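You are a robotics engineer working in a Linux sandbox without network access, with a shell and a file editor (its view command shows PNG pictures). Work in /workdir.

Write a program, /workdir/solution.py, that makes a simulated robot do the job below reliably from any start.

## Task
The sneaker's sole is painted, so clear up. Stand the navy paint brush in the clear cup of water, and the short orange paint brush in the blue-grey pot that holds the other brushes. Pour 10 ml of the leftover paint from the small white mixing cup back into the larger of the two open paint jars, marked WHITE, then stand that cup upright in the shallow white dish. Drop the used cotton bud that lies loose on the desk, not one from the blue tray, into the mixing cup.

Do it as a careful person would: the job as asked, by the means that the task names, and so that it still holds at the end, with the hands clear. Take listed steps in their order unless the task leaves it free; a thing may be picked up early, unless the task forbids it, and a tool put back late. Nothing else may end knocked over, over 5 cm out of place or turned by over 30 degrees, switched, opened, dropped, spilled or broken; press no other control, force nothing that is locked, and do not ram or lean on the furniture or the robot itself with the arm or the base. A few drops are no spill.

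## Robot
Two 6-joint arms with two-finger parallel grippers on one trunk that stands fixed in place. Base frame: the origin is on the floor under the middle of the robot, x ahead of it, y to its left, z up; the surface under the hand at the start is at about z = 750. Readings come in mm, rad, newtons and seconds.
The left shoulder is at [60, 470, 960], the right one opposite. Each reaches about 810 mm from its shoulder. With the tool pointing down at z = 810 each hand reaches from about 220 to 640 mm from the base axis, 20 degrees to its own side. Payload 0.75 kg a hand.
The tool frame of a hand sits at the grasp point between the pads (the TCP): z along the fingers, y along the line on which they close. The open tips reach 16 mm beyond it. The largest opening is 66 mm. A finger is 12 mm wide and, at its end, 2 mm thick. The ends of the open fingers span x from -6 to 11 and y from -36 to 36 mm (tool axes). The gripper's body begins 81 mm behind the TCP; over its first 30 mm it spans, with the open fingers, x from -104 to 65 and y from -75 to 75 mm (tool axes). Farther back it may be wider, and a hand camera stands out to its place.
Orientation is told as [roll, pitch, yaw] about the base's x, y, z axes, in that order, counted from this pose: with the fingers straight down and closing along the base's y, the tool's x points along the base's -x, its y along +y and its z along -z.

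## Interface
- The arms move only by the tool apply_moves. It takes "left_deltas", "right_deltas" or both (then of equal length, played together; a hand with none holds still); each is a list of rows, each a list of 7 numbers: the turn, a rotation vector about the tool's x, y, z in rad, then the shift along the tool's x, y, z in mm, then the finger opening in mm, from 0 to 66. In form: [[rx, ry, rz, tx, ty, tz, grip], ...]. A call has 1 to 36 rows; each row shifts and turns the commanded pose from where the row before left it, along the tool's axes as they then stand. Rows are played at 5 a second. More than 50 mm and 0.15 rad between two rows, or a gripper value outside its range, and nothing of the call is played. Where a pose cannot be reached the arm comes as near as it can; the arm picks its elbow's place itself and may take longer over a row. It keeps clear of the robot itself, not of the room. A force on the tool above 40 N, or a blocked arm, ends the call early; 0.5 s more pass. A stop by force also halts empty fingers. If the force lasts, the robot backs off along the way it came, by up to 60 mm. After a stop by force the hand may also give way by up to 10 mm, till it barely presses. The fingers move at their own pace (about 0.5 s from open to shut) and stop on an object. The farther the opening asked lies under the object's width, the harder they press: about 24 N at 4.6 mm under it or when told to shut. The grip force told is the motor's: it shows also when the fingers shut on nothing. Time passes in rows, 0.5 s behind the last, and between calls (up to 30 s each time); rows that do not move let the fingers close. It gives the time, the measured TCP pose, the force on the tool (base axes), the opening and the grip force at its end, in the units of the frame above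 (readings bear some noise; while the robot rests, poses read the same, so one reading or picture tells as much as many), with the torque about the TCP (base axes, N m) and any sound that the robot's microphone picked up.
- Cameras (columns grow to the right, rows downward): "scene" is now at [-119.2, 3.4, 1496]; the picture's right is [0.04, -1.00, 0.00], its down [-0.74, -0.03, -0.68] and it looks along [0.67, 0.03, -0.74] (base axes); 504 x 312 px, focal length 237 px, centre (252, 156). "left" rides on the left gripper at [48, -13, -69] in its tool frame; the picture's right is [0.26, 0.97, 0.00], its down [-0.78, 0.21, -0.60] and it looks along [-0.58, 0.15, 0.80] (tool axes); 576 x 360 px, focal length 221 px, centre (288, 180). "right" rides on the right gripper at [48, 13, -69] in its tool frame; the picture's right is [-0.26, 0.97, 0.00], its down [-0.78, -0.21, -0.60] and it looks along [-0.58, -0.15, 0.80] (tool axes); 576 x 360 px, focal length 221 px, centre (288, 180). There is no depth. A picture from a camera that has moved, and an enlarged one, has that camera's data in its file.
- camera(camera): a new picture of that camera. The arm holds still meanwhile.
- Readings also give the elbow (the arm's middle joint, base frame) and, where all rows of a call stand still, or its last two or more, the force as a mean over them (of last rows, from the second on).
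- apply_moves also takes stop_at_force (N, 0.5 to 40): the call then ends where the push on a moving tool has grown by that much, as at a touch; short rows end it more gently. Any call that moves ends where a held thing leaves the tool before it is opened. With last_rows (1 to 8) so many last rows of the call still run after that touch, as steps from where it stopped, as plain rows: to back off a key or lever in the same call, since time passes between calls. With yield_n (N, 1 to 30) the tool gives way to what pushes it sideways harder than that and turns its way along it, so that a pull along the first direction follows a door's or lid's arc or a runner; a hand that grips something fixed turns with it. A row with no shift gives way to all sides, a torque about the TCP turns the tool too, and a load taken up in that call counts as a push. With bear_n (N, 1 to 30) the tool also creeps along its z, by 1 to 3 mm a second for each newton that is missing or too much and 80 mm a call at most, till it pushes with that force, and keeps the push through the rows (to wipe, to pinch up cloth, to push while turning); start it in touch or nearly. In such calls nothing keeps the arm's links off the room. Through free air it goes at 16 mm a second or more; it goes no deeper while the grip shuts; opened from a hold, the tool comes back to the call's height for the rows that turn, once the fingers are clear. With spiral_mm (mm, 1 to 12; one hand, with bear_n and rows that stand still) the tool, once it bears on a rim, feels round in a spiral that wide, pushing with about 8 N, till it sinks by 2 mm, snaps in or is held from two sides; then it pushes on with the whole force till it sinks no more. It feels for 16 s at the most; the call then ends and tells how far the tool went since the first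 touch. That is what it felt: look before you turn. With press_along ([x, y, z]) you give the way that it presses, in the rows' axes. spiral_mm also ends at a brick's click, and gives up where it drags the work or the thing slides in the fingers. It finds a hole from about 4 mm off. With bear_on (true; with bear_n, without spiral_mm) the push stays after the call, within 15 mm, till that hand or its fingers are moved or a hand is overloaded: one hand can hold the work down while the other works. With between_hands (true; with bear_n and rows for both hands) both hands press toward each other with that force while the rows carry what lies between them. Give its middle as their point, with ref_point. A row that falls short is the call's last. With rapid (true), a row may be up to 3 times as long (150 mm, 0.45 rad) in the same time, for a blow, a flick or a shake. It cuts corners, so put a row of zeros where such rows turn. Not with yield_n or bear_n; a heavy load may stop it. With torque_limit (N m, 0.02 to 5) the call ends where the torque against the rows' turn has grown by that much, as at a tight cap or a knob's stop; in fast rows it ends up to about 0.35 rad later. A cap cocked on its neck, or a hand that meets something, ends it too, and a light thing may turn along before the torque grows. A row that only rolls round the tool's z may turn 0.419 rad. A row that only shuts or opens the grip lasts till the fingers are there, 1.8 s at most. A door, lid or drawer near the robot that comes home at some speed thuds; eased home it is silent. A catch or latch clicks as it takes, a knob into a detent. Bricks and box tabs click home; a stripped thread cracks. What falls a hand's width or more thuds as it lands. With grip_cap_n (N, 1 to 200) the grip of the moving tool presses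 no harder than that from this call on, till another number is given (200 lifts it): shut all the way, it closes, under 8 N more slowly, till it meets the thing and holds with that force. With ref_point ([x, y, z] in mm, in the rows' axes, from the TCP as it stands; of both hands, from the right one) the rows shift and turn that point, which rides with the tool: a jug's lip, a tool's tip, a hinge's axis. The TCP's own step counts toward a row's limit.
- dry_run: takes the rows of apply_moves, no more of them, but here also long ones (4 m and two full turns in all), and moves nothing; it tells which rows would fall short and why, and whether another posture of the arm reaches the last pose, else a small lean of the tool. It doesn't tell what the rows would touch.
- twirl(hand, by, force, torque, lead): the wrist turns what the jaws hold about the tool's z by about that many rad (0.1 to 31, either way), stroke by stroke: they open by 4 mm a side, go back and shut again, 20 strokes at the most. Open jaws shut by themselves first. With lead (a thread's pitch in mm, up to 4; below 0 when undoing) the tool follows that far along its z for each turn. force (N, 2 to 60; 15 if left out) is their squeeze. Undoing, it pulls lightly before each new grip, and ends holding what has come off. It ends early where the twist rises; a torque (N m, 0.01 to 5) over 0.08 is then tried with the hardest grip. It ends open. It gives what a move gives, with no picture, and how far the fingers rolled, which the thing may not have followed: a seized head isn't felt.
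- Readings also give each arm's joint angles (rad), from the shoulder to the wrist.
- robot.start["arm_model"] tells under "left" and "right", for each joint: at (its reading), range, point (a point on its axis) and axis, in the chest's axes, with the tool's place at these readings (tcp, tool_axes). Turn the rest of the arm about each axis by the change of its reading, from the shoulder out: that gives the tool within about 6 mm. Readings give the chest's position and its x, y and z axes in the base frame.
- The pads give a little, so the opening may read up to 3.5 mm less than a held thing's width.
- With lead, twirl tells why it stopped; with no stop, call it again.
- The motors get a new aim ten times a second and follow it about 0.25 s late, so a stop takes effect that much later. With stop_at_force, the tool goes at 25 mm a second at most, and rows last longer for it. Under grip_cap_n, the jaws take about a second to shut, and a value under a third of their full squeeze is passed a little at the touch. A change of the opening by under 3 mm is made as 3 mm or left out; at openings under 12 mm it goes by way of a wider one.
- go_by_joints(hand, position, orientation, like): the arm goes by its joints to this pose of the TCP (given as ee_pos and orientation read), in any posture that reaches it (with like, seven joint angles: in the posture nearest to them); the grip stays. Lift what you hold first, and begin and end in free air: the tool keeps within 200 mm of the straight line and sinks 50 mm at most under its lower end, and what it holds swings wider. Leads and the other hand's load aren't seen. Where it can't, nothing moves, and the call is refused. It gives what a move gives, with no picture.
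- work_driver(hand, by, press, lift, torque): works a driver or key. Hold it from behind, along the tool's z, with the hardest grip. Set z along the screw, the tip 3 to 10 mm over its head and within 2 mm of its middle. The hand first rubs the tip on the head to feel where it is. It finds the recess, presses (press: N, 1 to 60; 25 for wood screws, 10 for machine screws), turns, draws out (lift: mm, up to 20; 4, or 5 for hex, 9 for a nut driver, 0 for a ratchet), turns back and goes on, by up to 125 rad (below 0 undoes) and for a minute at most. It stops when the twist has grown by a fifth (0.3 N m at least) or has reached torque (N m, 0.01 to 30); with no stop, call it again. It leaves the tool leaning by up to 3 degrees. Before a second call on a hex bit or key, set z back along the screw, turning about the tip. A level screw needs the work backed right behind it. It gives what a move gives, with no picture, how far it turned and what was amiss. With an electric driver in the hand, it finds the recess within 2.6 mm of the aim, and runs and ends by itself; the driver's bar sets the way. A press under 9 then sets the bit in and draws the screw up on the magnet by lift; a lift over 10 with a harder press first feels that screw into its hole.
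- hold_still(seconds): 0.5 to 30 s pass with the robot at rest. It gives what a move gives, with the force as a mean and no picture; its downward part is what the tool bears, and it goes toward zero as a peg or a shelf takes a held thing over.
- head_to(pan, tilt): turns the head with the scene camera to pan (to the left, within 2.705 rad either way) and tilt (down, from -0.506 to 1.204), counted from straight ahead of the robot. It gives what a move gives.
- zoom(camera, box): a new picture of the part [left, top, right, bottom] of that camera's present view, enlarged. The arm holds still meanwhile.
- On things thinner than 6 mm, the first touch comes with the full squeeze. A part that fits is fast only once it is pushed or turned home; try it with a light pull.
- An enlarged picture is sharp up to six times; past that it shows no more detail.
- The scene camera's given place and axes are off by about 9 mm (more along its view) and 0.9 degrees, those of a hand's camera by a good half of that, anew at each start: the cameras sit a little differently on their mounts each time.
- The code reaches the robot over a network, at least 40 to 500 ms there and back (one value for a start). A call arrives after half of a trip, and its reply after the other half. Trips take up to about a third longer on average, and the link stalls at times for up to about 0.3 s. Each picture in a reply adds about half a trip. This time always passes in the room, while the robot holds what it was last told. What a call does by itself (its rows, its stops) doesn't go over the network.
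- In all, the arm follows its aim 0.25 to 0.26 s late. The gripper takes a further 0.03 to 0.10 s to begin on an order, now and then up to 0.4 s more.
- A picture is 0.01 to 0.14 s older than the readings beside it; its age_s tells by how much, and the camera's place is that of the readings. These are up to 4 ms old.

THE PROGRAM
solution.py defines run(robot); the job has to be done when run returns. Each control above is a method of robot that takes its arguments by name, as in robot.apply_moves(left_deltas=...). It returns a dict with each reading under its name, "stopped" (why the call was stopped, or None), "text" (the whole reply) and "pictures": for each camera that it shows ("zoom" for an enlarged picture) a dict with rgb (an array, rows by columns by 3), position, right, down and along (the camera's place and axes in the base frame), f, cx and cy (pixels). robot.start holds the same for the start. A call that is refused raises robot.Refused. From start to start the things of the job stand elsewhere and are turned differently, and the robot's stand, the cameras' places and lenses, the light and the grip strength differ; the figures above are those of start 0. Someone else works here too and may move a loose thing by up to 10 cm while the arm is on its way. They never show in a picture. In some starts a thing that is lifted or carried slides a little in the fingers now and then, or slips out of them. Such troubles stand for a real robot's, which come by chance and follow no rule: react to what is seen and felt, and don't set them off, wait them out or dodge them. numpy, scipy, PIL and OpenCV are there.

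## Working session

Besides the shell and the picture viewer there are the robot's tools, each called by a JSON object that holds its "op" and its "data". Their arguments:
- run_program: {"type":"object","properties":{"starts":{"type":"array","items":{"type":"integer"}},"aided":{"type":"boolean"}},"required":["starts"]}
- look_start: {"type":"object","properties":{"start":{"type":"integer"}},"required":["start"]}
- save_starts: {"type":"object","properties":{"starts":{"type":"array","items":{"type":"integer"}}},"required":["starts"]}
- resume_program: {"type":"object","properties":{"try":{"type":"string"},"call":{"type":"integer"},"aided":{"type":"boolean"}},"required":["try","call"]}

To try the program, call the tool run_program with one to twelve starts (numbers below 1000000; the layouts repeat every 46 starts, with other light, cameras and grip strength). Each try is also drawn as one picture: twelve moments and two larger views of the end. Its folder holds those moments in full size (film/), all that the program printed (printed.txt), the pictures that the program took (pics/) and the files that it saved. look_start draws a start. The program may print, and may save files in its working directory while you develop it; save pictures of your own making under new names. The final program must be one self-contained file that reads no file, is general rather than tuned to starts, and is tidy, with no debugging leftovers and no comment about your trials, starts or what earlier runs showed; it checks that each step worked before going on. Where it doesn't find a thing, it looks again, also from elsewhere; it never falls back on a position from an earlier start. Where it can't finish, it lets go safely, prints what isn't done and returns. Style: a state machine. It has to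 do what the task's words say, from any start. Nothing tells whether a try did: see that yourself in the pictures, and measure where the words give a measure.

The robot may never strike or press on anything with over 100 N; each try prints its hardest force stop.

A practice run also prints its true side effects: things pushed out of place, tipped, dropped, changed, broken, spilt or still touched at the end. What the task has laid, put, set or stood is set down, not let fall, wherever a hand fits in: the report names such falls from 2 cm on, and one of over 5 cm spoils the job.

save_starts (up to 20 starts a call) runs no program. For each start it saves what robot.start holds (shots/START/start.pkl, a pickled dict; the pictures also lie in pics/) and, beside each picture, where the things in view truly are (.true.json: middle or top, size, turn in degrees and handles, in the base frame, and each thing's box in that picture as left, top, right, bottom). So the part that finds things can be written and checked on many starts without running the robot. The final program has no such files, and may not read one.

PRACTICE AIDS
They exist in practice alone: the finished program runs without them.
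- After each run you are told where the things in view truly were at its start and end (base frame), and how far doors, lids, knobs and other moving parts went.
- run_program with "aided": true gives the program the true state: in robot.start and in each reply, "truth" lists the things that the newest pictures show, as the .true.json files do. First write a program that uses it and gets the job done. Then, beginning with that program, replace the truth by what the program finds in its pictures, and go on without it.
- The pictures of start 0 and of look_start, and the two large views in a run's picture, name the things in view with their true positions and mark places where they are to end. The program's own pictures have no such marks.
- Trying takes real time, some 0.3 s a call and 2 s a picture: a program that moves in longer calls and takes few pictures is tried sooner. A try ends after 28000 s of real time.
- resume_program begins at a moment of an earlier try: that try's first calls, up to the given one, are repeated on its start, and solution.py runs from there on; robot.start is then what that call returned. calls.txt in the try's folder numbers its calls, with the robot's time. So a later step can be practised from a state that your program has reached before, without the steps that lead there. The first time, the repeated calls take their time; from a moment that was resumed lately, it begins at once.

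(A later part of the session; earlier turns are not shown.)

View /workdir/tmp/a1.png

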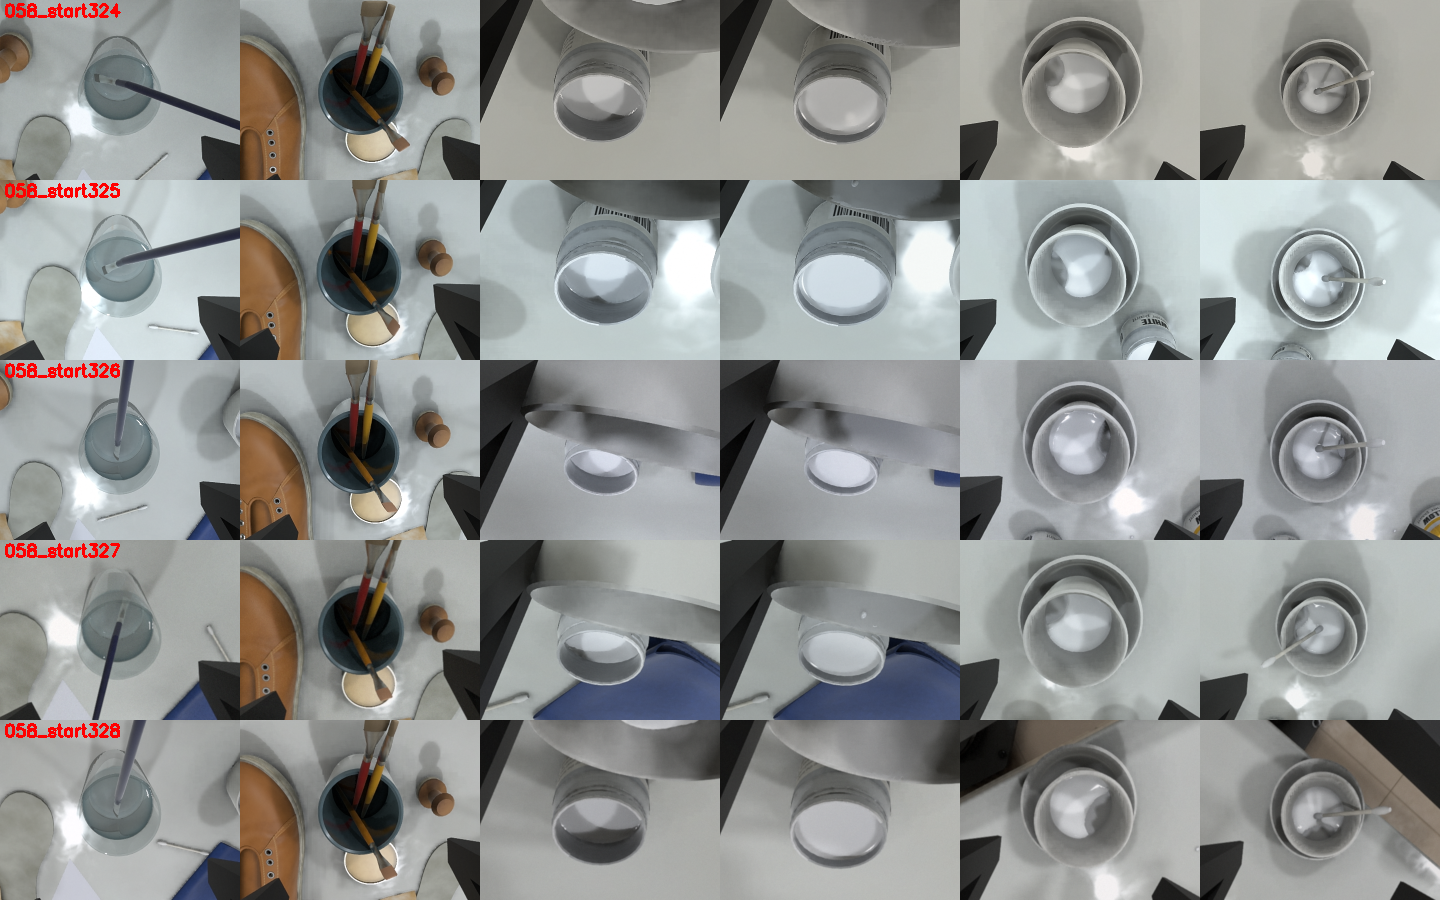

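View /workdir/tmp/a2.png

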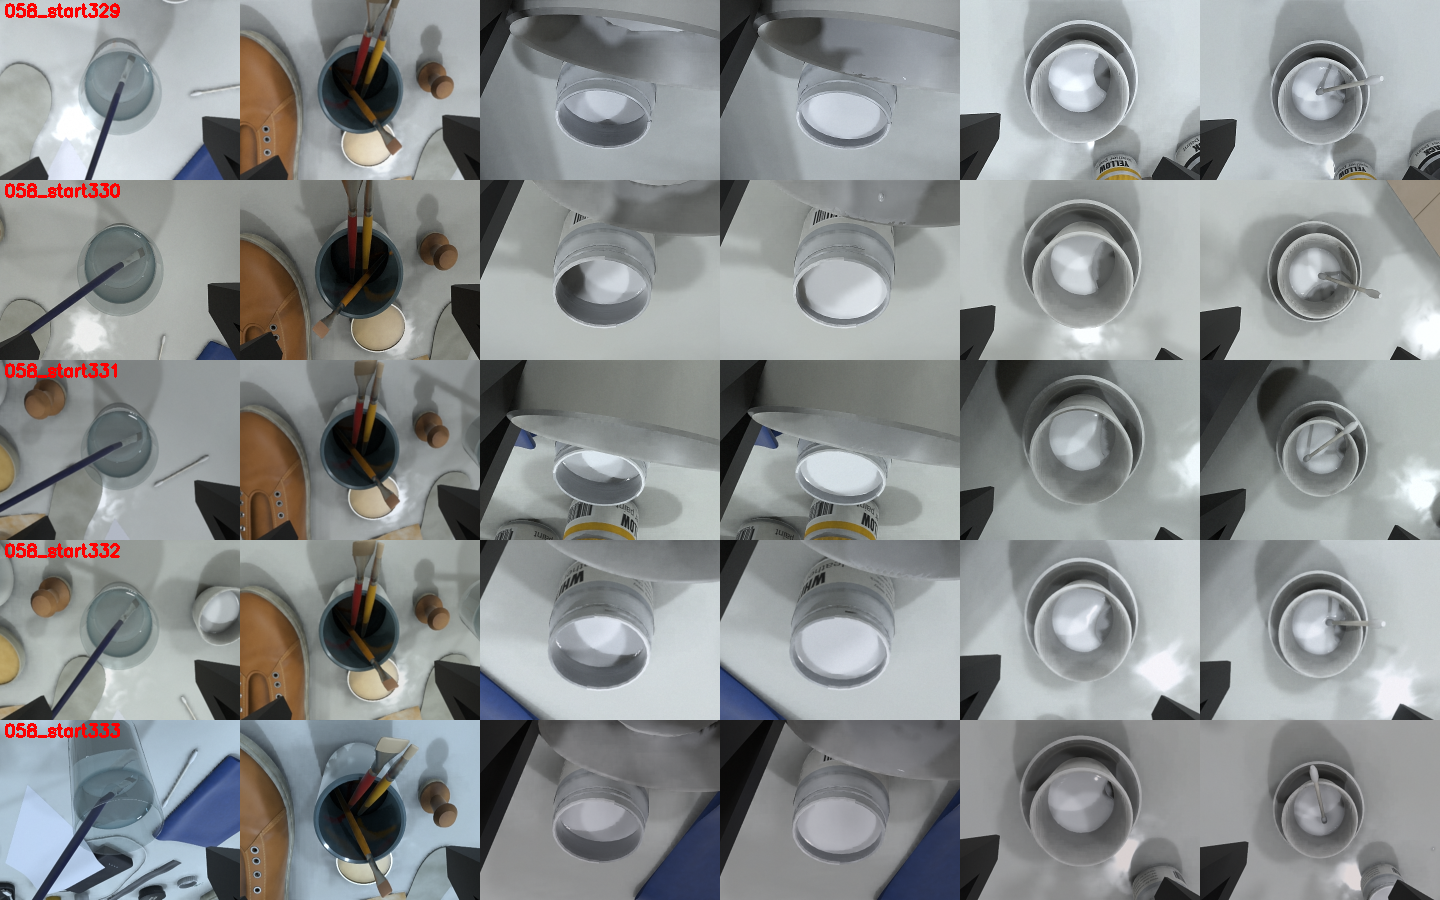

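```bash
cd /workdir && cmp solution.py old/clean_055.py && echo "identical to the tested build" && python3 -c "import ast;ast.parse(open('solution.py').read());print('parses')" && wc -l solution.py && grep -nE "open\(|truth|pickle|np\.load|imread|imwrite|\.save\(" solution.py || true
```

```text
identical to the tested build
parses
2276 solution.py
```

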